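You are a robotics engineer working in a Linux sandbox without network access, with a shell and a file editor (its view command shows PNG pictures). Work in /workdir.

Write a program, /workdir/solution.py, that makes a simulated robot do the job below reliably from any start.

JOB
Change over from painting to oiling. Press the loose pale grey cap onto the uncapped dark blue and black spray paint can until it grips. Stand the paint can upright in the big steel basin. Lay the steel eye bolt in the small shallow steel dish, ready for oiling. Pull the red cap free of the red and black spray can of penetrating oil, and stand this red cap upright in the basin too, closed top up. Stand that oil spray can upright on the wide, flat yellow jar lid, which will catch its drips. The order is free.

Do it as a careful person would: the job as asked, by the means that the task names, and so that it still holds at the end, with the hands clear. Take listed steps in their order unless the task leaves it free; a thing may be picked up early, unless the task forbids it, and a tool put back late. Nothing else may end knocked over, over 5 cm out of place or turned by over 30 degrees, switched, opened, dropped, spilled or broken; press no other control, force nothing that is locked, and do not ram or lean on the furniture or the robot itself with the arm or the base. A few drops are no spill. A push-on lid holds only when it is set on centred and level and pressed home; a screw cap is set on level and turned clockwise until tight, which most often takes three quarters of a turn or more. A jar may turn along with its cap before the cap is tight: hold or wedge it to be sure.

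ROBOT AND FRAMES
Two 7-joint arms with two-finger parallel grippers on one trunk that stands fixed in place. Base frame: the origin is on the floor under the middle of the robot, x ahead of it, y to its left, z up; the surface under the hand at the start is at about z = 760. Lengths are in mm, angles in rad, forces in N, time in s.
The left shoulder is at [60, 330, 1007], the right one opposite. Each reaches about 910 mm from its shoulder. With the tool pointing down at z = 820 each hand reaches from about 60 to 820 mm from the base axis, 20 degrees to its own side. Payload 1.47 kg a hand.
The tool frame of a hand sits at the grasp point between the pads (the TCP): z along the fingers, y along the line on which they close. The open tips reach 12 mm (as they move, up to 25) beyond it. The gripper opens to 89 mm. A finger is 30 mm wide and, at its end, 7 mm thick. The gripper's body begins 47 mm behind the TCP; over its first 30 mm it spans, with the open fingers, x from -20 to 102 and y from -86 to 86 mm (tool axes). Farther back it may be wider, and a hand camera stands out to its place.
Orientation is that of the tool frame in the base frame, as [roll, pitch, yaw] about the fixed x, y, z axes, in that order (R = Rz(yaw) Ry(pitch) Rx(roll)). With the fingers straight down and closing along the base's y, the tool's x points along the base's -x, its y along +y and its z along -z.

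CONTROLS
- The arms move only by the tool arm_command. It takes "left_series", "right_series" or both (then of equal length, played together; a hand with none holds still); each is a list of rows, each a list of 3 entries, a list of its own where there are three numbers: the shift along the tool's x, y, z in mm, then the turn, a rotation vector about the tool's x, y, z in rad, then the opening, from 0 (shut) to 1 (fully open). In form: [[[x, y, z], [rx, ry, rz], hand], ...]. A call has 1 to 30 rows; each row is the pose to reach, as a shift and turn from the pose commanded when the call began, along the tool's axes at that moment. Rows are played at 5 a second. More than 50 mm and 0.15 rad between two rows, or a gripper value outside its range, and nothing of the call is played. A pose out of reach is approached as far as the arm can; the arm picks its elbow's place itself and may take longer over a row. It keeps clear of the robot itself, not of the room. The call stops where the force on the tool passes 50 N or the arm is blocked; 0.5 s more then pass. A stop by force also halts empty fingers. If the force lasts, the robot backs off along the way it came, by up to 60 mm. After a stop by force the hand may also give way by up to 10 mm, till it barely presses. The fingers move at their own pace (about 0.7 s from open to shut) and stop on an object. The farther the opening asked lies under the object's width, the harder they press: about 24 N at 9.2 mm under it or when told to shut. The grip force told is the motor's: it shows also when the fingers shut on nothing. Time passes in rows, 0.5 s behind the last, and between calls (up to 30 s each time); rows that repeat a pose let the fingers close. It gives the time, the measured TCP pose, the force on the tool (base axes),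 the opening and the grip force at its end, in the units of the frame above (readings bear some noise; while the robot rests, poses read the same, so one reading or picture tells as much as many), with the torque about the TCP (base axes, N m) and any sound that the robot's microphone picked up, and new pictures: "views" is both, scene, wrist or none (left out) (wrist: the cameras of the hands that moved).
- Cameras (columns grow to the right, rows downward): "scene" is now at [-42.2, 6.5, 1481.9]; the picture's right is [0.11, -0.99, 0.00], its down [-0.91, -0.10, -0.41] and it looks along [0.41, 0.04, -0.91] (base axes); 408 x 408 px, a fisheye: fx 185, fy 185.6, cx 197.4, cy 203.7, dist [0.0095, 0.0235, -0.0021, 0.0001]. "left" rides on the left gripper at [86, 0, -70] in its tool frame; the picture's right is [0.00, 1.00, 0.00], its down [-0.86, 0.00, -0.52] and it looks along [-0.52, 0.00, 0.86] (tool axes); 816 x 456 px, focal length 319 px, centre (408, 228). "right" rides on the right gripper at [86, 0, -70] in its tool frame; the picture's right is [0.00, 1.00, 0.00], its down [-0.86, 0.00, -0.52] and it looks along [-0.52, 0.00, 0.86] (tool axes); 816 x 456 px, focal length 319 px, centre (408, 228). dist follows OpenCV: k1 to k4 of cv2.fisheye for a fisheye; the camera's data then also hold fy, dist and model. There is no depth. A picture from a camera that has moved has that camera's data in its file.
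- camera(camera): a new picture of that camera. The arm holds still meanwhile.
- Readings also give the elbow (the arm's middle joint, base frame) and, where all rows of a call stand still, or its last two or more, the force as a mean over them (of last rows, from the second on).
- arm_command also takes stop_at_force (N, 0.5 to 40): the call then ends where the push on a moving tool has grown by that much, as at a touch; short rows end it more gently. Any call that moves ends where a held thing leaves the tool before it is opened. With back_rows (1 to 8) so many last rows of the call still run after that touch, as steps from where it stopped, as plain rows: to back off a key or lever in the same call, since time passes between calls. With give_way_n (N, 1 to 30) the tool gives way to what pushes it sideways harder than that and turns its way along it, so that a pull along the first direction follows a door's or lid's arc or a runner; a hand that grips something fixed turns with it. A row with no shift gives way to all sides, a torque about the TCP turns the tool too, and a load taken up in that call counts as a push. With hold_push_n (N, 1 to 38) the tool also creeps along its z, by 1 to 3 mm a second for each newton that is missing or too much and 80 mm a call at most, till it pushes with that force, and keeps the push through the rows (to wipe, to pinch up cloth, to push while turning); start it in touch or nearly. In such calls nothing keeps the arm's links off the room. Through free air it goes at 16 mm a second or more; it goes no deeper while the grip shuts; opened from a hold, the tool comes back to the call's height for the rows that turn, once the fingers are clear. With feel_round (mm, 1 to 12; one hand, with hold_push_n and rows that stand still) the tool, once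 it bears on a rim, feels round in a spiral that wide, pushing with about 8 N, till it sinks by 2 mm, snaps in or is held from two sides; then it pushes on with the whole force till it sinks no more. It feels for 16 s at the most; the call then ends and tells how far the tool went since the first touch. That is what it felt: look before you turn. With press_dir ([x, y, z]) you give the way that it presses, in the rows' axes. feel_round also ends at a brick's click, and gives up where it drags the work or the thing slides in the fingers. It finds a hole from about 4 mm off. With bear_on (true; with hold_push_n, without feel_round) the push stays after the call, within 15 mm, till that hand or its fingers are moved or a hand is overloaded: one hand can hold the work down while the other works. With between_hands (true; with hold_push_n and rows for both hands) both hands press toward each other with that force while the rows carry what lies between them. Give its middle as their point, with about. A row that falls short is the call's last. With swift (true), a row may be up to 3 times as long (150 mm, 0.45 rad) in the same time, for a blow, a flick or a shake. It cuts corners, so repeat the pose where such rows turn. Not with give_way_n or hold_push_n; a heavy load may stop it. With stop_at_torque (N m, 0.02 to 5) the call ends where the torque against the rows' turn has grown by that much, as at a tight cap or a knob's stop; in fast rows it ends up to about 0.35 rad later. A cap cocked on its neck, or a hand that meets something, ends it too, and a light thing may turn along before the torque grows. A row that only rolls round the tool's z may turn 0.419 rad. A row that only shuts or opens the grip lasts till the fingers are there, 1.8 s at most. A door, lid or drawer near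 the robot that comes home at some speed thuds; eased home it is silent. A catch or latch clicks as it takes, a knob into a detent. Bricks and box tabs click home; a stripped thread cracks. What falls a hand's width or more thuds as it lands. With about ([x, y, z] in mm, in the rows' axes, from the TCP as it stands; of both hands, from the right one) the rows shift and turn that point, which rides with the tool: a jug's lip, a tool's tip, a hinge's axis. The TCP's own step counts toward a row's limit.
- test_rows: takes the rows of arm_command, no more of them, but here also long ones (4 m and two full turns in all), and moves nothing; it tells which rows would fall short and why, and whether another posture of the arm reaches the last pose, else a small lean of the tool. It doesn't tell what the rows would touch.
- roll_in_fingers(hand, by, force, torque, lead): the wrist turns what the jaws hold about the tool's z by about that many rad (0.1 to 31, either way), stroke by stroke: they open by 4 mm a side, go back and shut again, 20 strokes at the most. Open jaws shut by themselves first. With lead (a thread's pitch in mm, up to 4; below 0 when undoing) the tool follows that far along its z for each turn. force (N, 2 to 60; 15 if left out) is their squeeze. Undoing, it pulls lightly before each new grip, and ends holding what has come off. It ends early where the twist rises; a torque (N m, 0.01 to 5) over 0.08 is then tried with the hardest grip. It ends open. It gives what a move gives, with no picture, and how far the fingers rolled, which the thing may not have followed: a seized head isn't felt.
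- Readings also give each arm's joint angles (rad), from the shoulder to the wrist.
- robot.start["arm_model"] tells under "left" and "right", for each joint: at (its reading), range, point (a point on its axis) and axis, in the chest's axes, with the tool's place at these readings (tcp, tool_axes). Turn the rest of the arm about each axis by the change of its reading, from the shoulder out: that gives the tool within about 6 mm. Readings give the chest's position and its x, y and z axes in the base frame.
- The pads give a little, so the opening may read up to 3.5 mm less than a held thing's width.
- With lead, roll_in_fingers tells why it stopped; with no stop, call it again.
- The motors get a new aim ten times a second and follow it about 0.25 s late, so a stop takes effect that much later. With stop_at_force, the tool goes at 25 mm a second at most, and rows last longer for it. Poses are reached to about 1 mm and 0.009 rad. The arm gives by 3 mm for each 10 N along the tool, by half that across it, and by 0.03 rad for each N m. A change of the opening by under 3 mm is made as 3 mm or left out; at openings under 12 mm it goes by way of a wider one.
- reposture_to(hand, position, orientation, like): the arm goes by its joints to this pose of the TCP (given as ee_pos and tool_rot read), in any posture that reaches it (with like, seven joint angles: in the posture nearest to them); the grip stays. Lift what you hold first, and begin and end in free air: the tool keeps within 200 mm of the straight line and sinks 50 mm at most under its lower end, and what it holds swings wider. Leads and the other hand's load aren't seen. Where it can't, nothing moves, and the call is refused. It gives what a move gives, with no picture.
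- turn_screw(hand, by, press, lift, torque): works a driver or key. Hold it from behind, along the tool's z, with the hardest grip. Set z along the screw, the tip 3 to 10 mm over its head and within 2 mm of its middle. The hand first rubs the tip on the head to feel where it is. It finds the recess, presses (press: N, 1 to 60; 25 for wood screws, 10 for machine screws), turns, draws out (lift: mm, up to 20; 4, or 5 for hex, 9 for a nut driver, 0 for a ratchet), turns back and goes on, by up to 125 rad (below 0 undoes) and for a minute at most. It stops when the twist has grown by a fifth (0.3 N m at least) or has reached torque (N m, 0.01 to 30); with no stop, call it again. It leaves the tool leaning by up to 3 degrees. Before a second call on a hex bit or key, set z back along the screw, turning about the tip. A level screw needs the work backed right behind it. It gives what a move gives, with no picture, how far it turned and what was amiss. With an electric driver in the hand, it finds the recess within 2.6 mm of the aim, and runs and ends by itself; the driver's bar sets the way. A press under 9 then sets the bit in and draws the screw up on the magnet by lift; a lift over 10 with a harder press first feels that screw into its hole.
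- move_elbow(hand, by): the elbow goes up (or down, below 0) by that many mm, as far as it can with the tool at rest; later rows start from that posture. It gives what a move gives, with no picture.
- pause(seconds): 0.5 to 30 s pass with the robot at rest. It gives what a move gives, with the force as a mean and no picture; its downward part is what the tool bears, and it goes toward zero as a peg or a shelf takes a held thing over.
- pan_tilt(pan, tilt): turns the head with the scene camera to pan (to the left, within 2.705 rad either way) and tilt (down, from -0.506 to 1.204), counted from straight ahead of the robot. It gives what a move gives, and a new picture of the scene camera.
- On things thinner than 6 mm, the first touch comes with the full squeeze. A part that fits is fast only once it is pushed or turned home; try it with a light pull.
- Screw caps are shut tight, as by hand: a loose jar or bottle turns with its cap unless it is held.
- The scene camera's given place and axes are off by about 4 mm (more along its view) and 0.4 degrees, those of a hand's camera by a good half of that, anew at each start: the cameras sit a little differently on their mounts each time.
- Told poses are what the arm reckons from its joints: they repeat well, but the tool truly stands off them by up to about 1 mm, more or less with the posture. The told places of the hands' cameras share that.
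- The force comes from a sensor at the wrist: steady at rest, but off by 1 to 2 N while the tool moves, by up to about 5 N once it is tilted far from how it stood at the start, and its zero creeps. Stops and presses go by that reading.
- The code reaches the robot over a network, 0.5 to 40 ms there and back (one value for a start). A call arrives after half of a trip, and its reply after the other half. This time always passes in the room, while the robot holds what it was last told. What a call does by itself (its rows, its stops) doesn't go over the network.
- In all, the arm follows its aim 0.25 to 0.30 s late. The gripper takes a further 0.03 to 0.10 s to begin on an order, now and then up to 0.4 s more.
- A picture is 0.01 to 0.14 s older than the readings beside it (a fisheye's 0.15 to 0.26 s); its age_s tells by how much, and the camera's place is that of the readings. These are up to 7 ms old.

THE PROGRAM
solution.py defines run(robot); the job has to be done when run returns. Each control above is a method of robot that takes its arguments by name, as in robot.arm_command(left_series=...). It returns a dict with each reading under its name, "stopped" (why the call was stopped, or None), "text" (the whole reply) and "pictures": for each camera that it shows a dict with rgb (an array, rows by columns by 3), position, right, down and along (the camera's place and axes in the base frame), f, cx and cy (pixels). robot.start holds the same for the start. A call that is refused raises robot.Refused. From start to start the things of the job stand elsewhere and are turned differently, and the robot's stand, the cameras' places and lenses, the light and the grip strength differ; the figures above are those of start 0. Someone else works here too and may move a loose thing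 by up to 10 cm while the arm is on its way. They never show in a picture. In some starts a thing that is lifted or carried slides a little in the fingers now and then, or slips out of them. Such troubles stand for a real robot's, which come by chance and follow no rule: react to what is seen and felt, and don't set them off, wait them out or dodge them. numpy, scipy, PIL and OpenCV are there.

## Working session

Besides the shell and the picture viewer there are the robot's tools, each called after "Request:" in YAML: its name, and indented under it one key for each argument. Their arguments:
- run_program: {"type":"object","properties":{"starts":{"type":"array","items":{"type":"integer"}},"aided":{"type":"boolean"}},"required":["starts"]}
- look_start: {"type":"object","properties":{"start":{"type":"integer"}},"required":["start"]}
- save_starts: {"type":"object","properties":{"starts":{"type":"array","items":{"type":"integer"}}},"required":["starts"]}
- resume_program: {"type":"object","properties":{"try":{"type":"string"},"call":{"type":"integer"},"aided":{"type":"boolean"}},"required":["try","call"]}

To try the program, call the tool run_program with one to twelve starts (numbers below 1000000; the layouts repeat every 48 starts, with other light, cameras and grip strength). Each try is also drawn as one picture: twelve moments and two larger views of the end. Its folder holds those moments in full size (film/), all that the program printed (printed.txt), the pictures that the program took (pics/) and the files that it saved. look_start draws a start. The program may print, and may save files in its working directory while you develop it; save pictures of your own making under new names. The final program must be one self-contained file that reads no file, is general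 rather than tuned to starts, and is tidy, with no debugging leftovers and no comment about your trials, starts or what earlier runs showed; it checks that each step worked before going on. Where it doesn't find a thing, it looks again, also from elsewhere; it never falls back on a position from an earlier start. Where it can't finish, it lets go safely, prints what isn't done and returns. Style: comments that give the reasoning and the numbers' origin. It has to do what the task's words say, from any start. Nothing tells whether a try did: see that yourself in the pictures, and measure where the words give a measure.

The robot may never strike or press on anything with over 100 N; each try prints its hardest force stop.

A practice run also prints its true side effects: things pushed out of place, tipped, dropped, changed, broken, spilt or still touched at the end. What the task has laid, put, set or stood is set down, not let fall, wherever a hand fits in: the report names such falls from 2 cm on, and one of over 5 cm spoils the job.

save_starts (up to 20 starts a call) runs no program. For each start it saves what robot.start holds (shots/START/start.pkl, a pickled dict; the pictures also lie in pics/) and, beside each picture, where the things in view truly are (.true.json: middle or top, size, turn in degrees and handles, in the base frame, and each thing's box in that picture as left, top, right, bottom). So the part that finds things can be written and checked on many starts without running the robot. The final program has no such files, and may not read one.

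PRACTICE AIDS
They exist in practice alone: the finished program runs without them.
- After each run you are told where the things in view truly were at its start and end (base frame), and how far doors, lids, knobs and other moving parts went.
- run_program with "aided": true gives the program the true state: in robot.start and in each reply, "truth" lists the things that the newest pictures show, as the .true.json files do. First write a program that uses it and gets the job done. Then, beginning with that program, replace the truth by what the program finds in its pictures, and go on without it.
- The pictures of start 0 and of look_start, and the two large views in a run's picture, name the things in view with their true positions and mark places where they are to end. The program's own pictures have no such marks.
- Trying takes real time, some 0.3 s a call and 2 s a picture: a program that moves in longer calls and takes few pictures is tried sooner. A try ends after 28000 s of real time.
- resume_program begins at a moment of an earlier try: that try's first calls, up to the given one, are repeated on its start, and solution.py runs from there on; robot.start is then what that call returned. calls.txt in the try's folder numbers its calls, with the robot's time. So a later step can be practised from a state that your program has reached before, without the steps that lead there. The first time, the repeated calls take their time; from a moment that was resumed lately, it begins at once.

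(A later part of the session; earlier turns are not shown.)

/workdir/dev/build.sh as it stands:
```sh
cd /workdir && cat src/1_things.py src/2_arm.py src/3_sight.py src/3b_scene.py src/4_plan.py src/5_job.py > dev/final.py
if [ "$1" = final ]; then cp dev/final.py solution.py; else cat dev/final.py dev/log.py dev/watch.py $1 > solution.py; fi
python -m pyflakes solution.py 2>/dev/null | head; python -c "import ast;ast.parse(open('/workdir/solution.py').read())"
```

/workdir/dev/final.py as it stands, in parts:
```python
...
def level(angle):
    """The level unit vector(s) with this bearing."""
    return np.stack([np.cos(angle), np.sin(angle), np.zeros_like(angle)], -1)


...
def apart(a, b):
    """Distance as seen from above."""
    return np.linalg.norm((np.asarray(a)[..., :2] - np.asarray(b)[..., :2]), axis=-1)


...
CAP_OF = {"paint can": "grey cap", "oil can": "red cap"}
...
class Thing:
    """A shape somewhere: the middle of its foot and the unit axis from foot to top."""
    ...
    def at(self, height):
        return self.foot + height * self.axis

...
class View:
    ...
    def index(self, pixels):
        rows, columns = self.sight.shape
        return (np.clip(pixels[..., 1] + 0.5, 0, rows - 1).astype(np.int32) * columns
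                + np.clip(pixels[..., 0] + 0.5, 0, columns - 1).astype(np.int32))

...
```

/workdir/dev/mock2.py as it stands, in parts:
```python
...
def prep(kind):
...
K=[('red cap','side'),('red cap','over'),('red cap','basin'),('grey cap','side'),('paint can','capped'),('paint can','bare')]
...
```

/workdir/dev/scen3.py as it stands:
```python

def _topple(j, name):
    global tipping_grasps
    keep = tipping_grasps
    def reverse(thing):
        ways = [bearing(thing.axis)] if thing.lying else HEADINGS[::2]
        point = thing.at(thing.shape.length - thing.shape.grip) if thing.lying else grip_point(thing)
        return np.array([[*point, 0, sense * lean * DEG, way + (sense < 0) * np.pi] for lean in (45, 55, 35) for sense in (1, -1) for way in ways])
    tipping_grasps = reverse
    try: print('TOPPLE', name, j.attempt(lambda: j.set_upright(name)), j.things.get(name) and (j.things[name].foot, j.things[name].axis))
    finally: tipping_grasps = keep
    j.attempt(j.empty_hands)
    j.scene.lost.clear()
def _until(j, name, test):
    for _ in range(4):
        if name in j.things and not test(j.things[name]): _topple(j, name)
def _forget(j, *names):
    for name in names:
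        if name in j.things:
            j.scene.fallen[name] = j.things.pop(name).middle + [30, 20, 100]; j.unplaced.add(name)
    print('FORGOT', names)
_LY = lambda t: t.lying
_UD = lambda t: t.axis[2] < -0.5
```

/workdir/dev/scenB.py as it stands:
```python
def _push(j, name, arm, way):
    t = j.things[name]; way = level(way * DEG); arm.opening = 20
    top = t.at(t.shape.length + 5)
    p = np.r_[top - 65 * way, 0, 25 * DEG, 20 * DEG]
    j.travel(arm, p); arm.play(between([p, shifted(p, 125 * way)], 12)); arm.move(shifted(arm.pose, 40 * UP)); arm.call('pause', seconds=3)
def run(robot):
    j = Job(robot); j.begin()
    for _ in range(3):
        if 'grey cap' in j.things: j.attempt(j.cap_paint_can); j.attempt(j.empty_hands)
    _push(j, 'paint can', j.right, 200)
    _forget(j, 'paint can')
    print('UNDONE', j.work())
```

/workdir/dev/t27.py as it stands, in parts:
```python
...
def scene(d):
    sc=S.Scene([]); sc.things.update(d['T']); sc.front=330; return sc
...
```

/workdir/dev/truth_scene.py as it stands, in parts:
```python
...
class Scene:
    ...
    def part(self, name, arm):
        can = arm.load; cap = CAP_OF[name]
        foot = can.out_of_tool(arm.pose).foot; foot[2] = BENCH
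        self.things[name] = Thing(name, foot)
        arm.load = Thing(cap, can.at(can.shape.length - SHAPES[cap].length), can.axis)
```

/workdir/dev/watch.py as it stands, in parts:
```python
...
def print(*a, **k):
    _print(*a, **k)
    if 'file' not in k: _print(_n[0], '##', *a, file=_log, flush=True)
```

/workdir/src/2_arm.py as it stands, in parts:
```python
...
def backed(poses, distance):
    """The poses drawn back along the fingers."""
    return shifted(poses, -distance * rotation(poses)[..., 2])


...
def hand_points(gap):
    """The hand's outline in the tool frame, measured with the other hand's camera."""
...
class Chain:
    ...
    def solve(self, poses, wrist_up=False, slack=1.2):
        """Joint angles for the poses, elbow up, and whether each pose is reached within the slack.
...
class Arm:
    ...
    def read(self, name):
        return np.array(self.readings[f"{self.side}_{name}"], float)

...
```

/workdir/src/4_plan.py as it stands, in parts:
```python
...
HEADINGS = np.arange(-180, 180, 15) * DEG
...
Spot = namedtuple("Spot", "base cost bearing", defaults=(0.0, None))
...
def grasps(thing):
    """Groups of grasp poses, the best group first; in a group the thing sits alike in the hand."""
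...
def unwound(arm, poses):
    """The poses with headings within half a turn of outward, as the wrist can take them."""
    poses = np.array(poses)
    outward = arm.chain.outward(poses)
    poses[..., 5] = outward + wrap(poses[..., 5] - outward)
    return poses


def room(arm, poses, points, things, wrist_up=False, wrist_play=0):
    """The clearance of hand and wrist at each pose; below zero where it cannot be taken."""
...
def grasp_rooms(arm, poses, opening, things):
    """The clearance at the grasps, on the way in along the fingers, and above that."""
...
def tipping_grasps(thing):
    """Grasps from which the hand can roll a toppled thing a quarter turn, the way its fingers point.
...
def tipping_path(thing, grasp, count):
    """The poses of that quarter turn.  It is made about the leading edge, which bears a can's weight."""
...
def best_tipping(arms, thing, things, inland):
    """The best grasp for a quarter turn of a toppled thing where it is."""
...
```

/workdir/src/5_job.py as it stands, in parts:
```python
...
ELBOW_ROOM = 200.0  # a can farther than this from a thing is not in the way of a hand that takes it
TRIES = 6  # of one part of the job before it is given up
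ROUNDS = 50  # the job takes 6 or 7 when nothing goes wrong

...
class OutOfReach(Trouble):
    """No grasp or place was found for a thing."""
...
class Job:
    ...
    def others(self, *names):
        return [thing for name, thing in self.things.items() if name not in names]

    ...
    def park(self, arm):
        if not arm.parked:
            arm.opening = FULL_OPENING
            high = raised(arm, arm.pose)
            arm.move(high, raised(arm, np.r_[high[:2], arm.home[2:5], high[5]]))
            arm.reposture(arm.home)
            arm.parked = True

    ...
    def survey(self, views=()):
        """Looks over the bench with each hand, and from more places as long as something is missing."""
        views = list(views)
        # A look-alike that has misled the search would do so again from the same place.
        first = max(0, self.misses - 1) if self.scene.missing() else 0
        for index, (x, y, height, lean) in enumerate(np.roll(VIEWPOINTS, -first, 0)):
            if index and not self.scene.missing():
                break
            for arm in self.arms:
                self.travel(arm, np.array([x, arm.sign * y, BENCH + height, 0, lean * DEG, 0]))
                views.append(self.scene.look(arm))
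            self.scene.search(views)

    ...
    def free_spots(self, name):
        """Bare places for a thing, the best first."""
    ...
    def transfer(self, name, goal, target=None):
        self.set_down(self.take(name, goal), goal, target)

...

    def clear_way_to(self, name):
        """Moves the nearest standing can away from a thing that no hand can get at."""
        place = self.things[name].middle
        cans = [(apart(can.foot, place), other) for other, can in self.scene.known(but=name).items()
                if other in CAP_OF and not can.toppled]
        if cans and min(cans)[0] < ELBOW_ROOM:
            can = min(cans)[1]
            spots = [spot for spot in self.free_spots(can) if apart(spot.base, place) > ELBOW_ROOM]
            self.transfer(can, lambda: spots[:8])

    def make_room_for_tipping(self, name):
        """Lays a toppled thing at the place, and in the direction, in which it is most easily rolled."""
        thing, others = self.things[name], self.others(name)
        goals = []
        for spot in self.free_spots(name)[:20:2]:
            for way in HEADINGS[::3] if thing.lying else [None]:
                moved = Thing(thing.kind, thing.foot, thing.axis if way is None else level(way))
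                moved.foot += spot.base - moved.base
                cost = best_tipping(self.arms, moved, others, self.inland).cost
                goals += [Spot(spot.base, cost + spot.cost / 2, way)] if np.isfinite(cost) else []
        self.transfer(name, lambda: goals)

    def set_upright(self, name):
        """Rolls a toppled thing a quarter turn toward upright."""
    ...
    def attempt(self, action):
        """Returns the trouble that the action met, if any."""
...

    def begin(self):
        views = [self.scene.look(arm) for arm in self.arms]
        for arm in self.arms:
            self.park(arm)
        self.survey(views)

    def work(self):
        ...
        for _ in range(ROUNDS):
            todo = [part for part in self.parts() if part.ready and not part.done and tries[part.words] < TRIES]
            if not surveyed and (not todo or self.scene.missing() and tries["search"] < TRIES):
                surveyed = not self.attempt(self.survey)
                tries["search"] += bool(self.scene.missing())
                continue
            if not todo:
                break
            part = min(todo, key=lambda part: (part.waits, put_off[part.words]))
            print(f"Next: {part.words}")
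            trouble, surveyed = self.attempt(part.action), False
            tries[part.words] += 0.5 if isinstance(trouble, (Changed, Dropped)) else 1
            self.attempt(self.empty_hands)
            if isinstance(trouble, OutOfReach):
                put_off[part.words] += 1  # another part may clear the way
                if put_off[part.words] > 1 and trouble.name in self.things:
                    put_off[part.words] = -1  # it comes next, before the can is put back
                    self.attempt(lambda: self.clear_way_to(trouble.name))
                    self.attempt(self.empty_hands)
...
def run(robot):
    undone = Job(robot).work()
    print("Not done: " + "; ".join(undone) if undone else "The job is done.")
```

```bash
cd /workdir; python - <<'EOF'
p='src/5_job.py'; s=open(p).read()
old=s[s.index("    def clear_way_to(self, name):"):s.index("    def make_room_for_tipping")]
new='''    def clear_way_to(self, name):
        """Moves the nearest standing can away from a thing that no hand can get at."""
        known = self.scene.known()
        cans = [can for can in CAP_OF if can != name and {can, name} <= set(known) and not known[can].toppled
                and apart(known[can].foot, known[name].middle) < ELBOW_ROOM]
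        if not cans:
            raise OutOfReach(name)
        can = min(cans, key=lambda can: apart(known[can].foot, known[name].middle))
        spots = [spot for spot in self.free_spots(can) if apart(spot.base, known[name].middle) > ELBOW_ROOM]
        self.transfer(can, lambda: spots[:8])

'''
s=s.replace(old,new)
old=s[s.index("            trouble, surveyed = self.attempt(part.action), False"):s.index("        for arm in self.arms:\n            self.attempt(lambda: self.park(arm))")]
new='''            trouble, surveyed = self.perform(part.action), False
            tries[part.words] += 0.5 if isinstance(trouble, (Changed, Dropped)) else 1
            if isinstance(trouble, OutOfReach):
                put_off[part.words] += 1  # another part may clear the way; if none has, a can is moved aside
                if put_off[part.words] > 1 and not self.perform(lambda: self.clear_way_to(trouble.name)):
                    self.perform(part.action)
'''
s=s.replace(old,new)
s=s.replace('''    def begin(self):''','''    def perform(self, action):
        """Attempts an action and sees to it that the hands are empty afterwards."""
        trouble = self.attempt(action)
        self.attempt(self.empty_hands)
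        for arm in self.arms:
            self.cap_grips &= "pop" not in arm.heard
            arm.heard.clear()
        return trouble

    def begin(self):''')
s=s.replace("TRIES = 6 ","TRIES = 8 ").replace("ROUNDS = 50 ","ROUNDS = 60 ")
open(p,'w').write(s)
EOF
cd dev; cat > t30.py <<'EOF'
from mock2 import *
from multiprocessing import Pool
with Pool(2) as P:
    for r in P.imap(one2,[(21,0,1),(42,0,1),(40,1,1),(21,3,1),(42,3,1),(47,5,1)]): print(r[0],r[1],r[3]); print(r[2].replace('Next: ','').replace('\n','|')[:900])
EOF
OMP_NUM_THREADS=1 timeout 570 python t30.py 2>&1
```

```text
(21, 0, 1) [] ['unreach:r:move<park<begin']
  SHOVE red cap [681.9  131.39 793.  ] [-0.76  0.64  0.  ]|stand the red cap up again|  no hand can do that with the red cap|stand the oil can on the yellow lid|set the grey cap on the paint can|lay the eye bolt in the dish|stand the red cap up again|  no hand can do that with the red cap|stand the red cap up again|stand the red cap in the basin|stand the paint can in the basin|
(42, 0, 1) ['stand the red cap up again', 'stand the red cap in the basin'] []
  SHOVE red cap [717.29  96.47 793.  ] [-0.66 -0.75  0.  ]|stand the red cap up again|  no hand can do that with the red cap|stand the oil can on the yellow lid|set the grey cap on the paint can|lay the eye bolt in the dish|stand the red cap up again|  no hand can do that with the red cap|  no hand can do that with the red cap|stand the red cap up again|  no hand can do that with the red cap|  no hand can do that with the red cap|stand the red cap up again|  no hand can do that with the red cap|  no hand can do that with the red cap|stand the red cap up again|  no hand can do that with the red cap|  no hand can do that with the red cap|stand the red cap up again|  no hand can do that with the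 red cap|  no hand can do that with the red cap|stand the red cap up again|  no hand can do that with the red cap|  no hand can do that with the red cap|stand the red cap up again|  no hand can do th
(40, 1, 1) [] []
  SHOVE red cap [603.19 -29.13 783.  ] [-0. -0. -1.]|stand the red cap up again|  no hand can do that with the red cap|stand the oil can on the yellow lid|set the grey cap on the paint can|lay the eye bolt in the dish|stand the red cap up again|stand the red cap up again|stand the red cap up again|  no hand can do that with the red cap|stand the red cap up again|stand the red cap in the basin|stand the paint can in the basin|
(21, 3, 1) [] ['unreach:r:move<park<begin']
  SHOVE grey cap [681.9  131.39 793.  ] [-0.76  0.64  0.  ]|stand the grey cap up again|  no hand can do that with the grey cap|pull the red cap off the oil can|pull the red cap off the oil can|stand the oil can on the yellow lid|lay the eye bolt in the dish|stand the grey cap up again|  no hand can do that with the grey cap|stand the grey cap up again|set the grey cap on the paint can|stand the paint can in the basin|
(42, 3, 1) ['stand the grey cap up again', 'pull the red cap off the oil can', 'stand the red cap in the basin', 'stand the oil can on the yellow lid', 'set the grey cap on the paint can', 'press the grey cap home', 'stand the paint can in the basin'] []
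  SHOVE grey cap [717.29  96.47 793.  ] [-0.66 -0.75  0.  ]|stand the grey cap up again|  no hand can do that with the grey cap|pull the red cap off the oil can|  no way to carry the capped oil can|  no way to carry the capped oil can|lay the eye bolt in the dish|stand the grey cap up again|  no hand can do that with the grey cap|  no hand can do that with the grey cap|stand the grey cap up again|  no hand can do that with the grey cap|  no hand can do that with the grey cap|stand the grey cap up again|  no hand can do that with the grey cap|  no hand can do that with the grey cap|stand the grey cap up again|  no hand can do that with the grey cap|  no hand can do that with the grey cap|stand the grey cap up again|  no hand can do that with the grey cap|  no hand can do that with the grey cap|stand the grey cap up again|  no hand can do that with the grey cap|  no hand can do that with t
(47, 5, 1) [] ['touch:l:move<carry<bring:paint can', 'touch:l:move<take<transfer:paint can']
  SHOVE paint can [561.24 156.11 793.  ] [-0.47 -0.88  0.  ]|stand the paint can up again|  no hand can do that with the paint can|pull the red cap off the oil can|stand the oil can on the yellow lid|lay the eye bolt in the dish|stand the paint can up again|stand the paint can up again|set the grey cap on the paint can|stand the paint can in the basin|
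```

```bash
cd /workdir/dev; cat > t32.py <<'EOF'
from mock2 import *
u,t,n,j=run(42,1,0,False,prep(K[0]))
for k,v in j.things.items(): print(k,v.foot,v.axis)
th=j.things['red cap']; o=j.others('red cap')
for g in S.grasps(th):
    for a in j.arms:
        p=S.unwound(a,g); print(a.side,p[0,:3],p[0,3:]/S.DEG,S.grasp_rooms(a,p,89,o),a.chain.solve(p)[1],a.chain.solve(S.backed(p,95))[1])
print(len(j.free_spots('red cap')))
EOF
OMP_NUM_THREADS=1 timeout 570 python t32.py 2>&1 | cut -c1-200
```

```text
  SHOVE red cap [717.29  96.47 793.  ] [-0.66 -0.75  0.  ]
basin [ 620. -280.  760.] [0. 0. 1.]
dish [513. 312. 760.] [0. 0. 1.]
yellow lid [730. 300. 760.] [0. 0. 1.]
red cap [732.56 113.67 793.  ] [-0.66 -0.75  0.  ]
oil can [730. 300. 776.] [0. 0. 1.]
eye bolt [486.9 316.6 778. ] [ 0.98 -0.17  0.  ]
paint can [ 609.91 -317.67  765.  ] [0. 0. 1.]
left [717.29  96.47 793.  ] [   0.     0.  -131.6] [106.11] [ True] [ True]
right [717.29  96.47 793.  ] [   0.     0.  -131.6] [-1.] [False] [False]
left [717.29  96.47 793.  ] [ 0.   0.  48.4] [89.16] [ True] [ True]
right [717.29  96.47 793.  ] [ 0.   0.  48.4] [-1.] [False] [False]
left [717.29  96.47 793.  ] [   0.    12.  -131.6] [-1.] [False] [False]
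right [717.29  96.47 793.  ] [   0.    12.  -131.6] [-1.] [False] [False]
left [717.29  96.47 793.  ] [ 0.  12.  48.4] [98.84] [ True] [ True]
right [717.29  96.47 793.  ] [ 0.  12.  48.4] [-1.] [False] [False]
left [717.29  96.47 793.  ] [   0.   -12.  -131.6] [105.74] [ True] [ True]
right [717.29  96.47 793.  ] [   0.   -12.  -131.6] [-1.] [False] [False]
left [717.29  96.47 793.  ] [  0.  -12.   48.4] [-1.] [False] [False]
right [717.29  96.47 793.  ] [  0.  -12.   48.4] [-1.] [False] [False]
85
```

```bash
cd /workdir/dev; cat >> t32.py <<'EOF'
for spot in j.free_spots('red cap')[:20:2]:
    row=[]
    for way in S.HEADINGS[::3]:
        m=S.Thing(th.kind,th.foot,S.level(way)); m.foot+=spot.base-m.base
        row.append(S.best_tipping(j.arms,m,o,j.inland).cost)
    print(spot.base,round(spot.cost,1),np.array(row))
m=S.Thing(th.kind,th.foot,S.level(0.0)); m.foot+=j.free_spots('red cap')[0].base-m.base
for way in (0,90,180,270):
  m=S.Thing(th.kind,th.foot,S.level(way*S.DEG)); m.foot+=j.free_spots('red cap')[0].base-m.base
  for arm in j.arms:
    poses=S.unwound(arm,S.tipping_grasps(m)); paths=np.array([S.tipping_path(m,p,6) for p in poses])
    w=np.concatenate([paths,S.backed(paths[:,-1:],95)],1)
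    print(way,arm.side,(poses[:,4]/S.DEG).round().astype(int),S.grasp_rooms(arm,poses,89,o).round().astype(int),S.room(arm,w,S.hand_points(89),o,wrist_play=45).min(1).round().astype(int))
EOF
OMP_NUM_THREADS=1 timeout 570 python t32.py 2>&1 | tail -18| cut -c1-200
```

```text
[550.  30. 760.] 0.1 [ inf 1.52 3.34 1.76  inf 1.92  inf 1.66]
[550.  60. 760.] 0.3 [ inf 1.65 3.06 1.83  inf 1.86 2.87 1.83]
[520.   0. 760.] 0.4 [ inf 1.42 3.05  inf  inf  inf  inf 2.14]
[580.  30. 760.] 0.4 [ inf 1.67 3.51 2.63  inf 2.52  inf 1.8 ]
[580.  60. 760.] 0.5 [ inf 1.62  inf 2.9   inf 2.48  inf  inf]
[550.  90. 760.] 0.6 [ inf 2.81  inf 3.51 2.21 2.04 1.96 2.42]
[610.  30. 760.] 0.7 [inf inf inf inf inf 2.5 inf inf]
[580.  90. 760.] 0.7 [ inf  inf 4.08  inf  inf 2.43 3.04  inf]
[610.   0. 760.] 0.8 [ inf  inf  inf 2.54  inf 2.71  inf  inf]
[550. 120. 760.] 0.9 [ inf  inf  inf  inf 1.9  2.4  2.47  inf]
0 left [ 45 -45  55 -55  35 -35  65 -65  25 -25] [-1 -1 -1 -1 -1 -1 -1 -1 -1 -1] [ -1  -1  -1  -1  -1  -1  -1  -1  -1 113]
0 right [ 45 -45  55 -55  35 -35  65 -65  25 -25] [-1 -1 -1 -1 -1 -1 -1 -1 -1 -1] [ -1  -1  -1  -1  -1  -1  -1  -1  -1 113]
90 left [ 45 -45  55 -55  35 -35  65 -65  25 -25] [ 81  -1  51  -1 102  52  22  -1 122  69] [-1 -1 -1 -1 -1 -1 -1 -1 -1 -1]
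90 right [ 45 -45  55 -55  35 -35  65 -65  25 -25] [-1 -1 -1 -1 -1 -1 -1 -1 -1 -1] [ -1  -1  -1  -1  -9  -9  -1  -1  -1 -29]
180 left [ 45 -45  55 -55  35 -35  65 -65  25 -25] [128  -1 127  -1 130 130 125  -1 133 133] [-1 -1 -1 -1 -1 -1 -1 -1 -1 -1]
180 right [ 45 -45  55 -55  35 -35  65 -65  25 -25] [128  -1 127  -1 130 130 125  -1 133 133] [-1 -1 -1 -1 -1 -1 -1 -1 -1 -1]
270 left [ 45 -45  55 -55  35 -35  65 -65  25 -25] [ -1  -1  -1  -1  -1  -1  -1  -1 101  53] [14 -1 -1 -1 -1 26 -1 -1 -1 11]
270 right [ 45 -45  55 -55  35 -35  65 -65  25 -25] [ 52  -1  23  -1  79  31   0  -1 101  53] [-1 -1 -1 -1 -1 -1 -8 -1 -1 -1]
```

```bash
cd /workdir/dev; head -3 t32.py > t33.py; cat >> t33.py <<'EOF'
import traceback
try: j.set_upright('red cap'); print('ok', j.things['red cap'].middle, j.things['red cap'].axis)
except Exception: traceback.print_exc()
print(t[-1500:].replace('\n','|'))
EOF
OMP_NUM_THREADS=1 timeout 570 python t33.py 2>&1 | tail -18| cut -c1-1600
```

```text
  SHOVE red cap [717.29  96.47 793.  ] [-0.66 -0.75  0.  ]
basin [ 620. -280.  760.] [0. 0. 1.]
dish [513. 312. 760.] [0. 0. 1.]
yellow lid [730. 300. 760.] [0. 0. 1.]
red cap [732.56 113.67 793.  ] [-0.66 -0.75  0.  ]
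oil can [730. 300. 776.] [0. 0. 1.]
eye bolt [486.9 316.6 778. ] [ 0.98 -0.17  0.  ]
paint can [ 609.91 -317.67  765.  ] [0. 0. 1.]
ok [580.  60. 793.] [-0.71 -0.71  0.  ]
Next: stand the red cap up again|  no hand can do that with the red cap|Next: stand the oil can on the yellow lid|Next: set the grey cap on the paint can|Next: lay the eye bolt in the dish|Next: stand the red cap up again|  no hand can do that with the red cap|  no hand can do that with the red cap|Next: stand the red cap up again|  no hand can do that with the red cap|  no hand can do that with the red cap|Next: stand the red cap up again|  no hand can do that with the red cap|  no hand can do that with the red cap|Next: stand the red cap up again|  no hand can do that with the red cap|  no hand can do that with the red cap|Next: stand the red cap up again|  no hand can do that with the red cap|  no hand can do that with the red cap|Next: stand the red cap up again|  no hand can do that with the red cap|  no hand can do that with the red cap|Next: stand the red cap up again|  no hand can do that with the red cap|  no hand can do that with the red cap|Next: stand the paint can in the basin|
```

```bash
cd /workdir; python - <<'EOF'
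p='src/5_job.py'; s=open(p).read()
s=s.replace('''        spots = [spot for spot in self.free_spots(can) if apart(spot.base, known[name].middle) > ELBOW_ROOM]
        self.transfer(can, lambda: spots[:8])
''','''        spots = sorted(self.free_spots(can), key=lambda spot: -apart(spot.base, known[name].middle))
        self.transfer(can, lambda: [Spot(spot.base, rank / 3) for rank, spot in enumerate(spots[:48:4])])
''')
s=s.replace("part = min(todo, key=lambda part: (part.waits, put_off[part.words]))","part = min(todo, key=lambda part: put_off[part.words] + 2.5 * part.waits)")
open(p,'w').write(s)
EOF
cd dev; OMP_NUM_THREADS=1 timeout 570 python t30.py 2>&1 | sed 's/no hand can do that with the/NO/g; s/stand the //g' | cut -c1-600
```

```text
(21, 0, 1) [] ['unreach:r:move<park<begin']
  SHOVE red cap [681.9  131.39 793.  ] [-0.76  0.64  0.  ]|red cap up again|  NO red cap|oil can on the yellow lid|set the grey cap on the paint can|lay the eye bolt in the dish|red cap up again|  NO red cap|red cap up again|red cap in the basin|paint can in the basin|
(42, 0, 1) [] []
  SHOVE red cap [717.29  96.47 793.  ] [-0.66 -0.75  0.  ]|red cap up again|  NO red cap|oil can on the yellow lid|set the grey cap on the paint can|lay the eye bolt in the dish|red cap up again|  NO red cap|  NO red cap|red cap up again|  NO red cap|  NO red cap|paint can in the basin|red cap up again|red cap up again|red cap in the basin|red cap in the basin|paint can in the basin|
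(40, 1, 1) [] []
  SHOVE red cap [603.19 -29.13 783.  ] [-0. -0. -1.]|red cap up again|  NO red cap|oil can on the yellow lid|set the grey cap on the paint can|lay the eye bolt in the dish|red cap up again|red cap up again|red cap up again|  NO red cap|red cap up again|red cap in the basin|paint can in the basin|
(21, 3, 1) [] ['unreach:r:move<park<begin']
  SHOVE grey cap [681.9  131.39 793.  ] [-0.76  0.64  0.  ]|grey cap up again|  NO grey cap|pull the red cap off the oil can|pull the red cap off the oil can|oil can on the yellow lid|lay the eye bolt in the dish|grey cap up again|  NO grey cap|grey cap up again|set the grey cap on the paint can|paint can in the basin|
(42, 3, 1) ['pull the red cap off the oil can', 'red cap in the basin', 'oil can on the yellow lid'] []
  SHOVE grey cap [717.29  96.47 793.  ] [-0.66 -0.75  0.  ]|grey cap up again|  NO grey cap|pull the red cap off the oil can|  no way to carry the capped oil can|  no way to carry the capped oil can|lay the eye bolt in the dish|grey cap up again|  NO grey cap|grey cap up again|set the grey cap on the paint can|paint can in the basin|
(47, 5, 1) [] ['touch:l:move<carry<bring:paint can', 'touch:l:move<take<transfer:paint can']
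  SHOVE paint can [561.24 156.11 793.  ] [-0.47 -0.88  0.  ]|paint can up again|  NO paint can|pull the red cap off the oil can|oil can on the yellow lid|lay the eye bolt in the dish|paint can up again|paint can up again|set the grey cap on the paint can|paint can in the basin|
```

```bash
cd /workdir; cat dev/scen3.py dev/scenB.py > dev/x.py; sh dev/build.sh dev/x.py; cd dev; (OMP_NUM_THREADS=1 OPENBLAS_NUM_THREADS=1 nohup python mock.py 2 1 3 > mock.out 2>&1 &)
```

```text
(no output)
```

Request:
run_program:
  starts: [43]
  aided: true

```text
start 43: the program ran to its end; ended at 343 s after 206 calls; force stops 0; side effects: none; picture: runs/037_start43/film.png
truly, at the start (base frame, mm): spray can middle [673.0, 14.0, 849.0], turned 153.0 degrees; steel basin middle [570.0, -280.0, 797.0], turned -90.0 degrees; eye bolt middle [520.0, 91.0, 764.0], turned 42.0 degrees; steel parts dish middle [477.0, 394.0, 781.0], turned 120.0 degrees; penetrating oil can middle [670.0, 117.0, 841.0], turned 108.0 degrees; lid middle [670.0, 117.0, 913.0], turned 108.0 degrees; yellow jar lid middle [680.0, 300.0, 768.0], turned -90.0 degrees; lid middle [500.0, -50.0, 786.0], turned -90.0 degrees
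truly, at the end (base frame, mm): spray can middle [530.0, -270.0, 853.0], turned -114.0 degrees; steel basin middle [570.0, -280.0, 797.0], turned -90.0 degrees; eye bolt middle [479.0, 396.0, 778.0], turned 15.0 degrees; steel parts dish middle [477.0, 394.0, 781.0], turned 120.0 degrees; penetrating oil can middle [682.0, 300.0, 857.0], turned 123.0 degrees; lid middle [610.0, -271.0, 787.0], turned 38.0 degrees; yellow jar lid middle [680.0, 300.0, 768.0], turned -90.0 degrees; lid middle [530.0, -270.0, 937.0], turned 3.0 degrees
truly, parts that move: top middle drawer unit drawer slides from 0 (shut) to 455 (open) mm: 0 at the start, 0 to 0 on the way, 0 at the end; second middle drawer unit drawer slides from 0 (shut) to 455 (open) mm: 0 at the start, 0 to 0 on the way, 0 at the end; blue pliers handle turns from 0 (shut) to 32 (open) degrees: 0 at the start, 0 to 0 on the way, 0 at the end; red pliers handle turns from 0 (shut) to 32 (open) degrees: -0 at the start, -0 to -0 on the way, -0 at the end; green motor shaft turns from 0 (shut) to 360 (open) degrees: -0 at the start, -0 to -0 on the way, -0 at the end; third middle drawer unit drawer slides from 0 (shut) to 455 (open) mm: 0 at the start, 0 to 0 on the way, 0 at the end; top left drawer unit drawer slides from 0 (shut) to 455 (open) mm: 0 at the start, 0 to 0 on the way, 0 at the end
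FORGOT ('paint can',)
Next: stand the paint can up again
  no hand can do that with the paint can
Next: pull the red cap off the oil can
Next: stand the oil can on the yellow lid
Next: lay the eye bolt in the dish
Next: stand the paint can up again
Next: stand the paint can up again
Next: stand the paint can in the basin
UNDONE []
```

```bash
cd /workdir; sh dev/build.sh; cat dev/mock.out | cut -c1-200
```

```text
bad 0 [(5, 26), (6, 37), (7, 27), (8, 6)]
14 unreach:r:move<park<begin (31, 2, 2)
```

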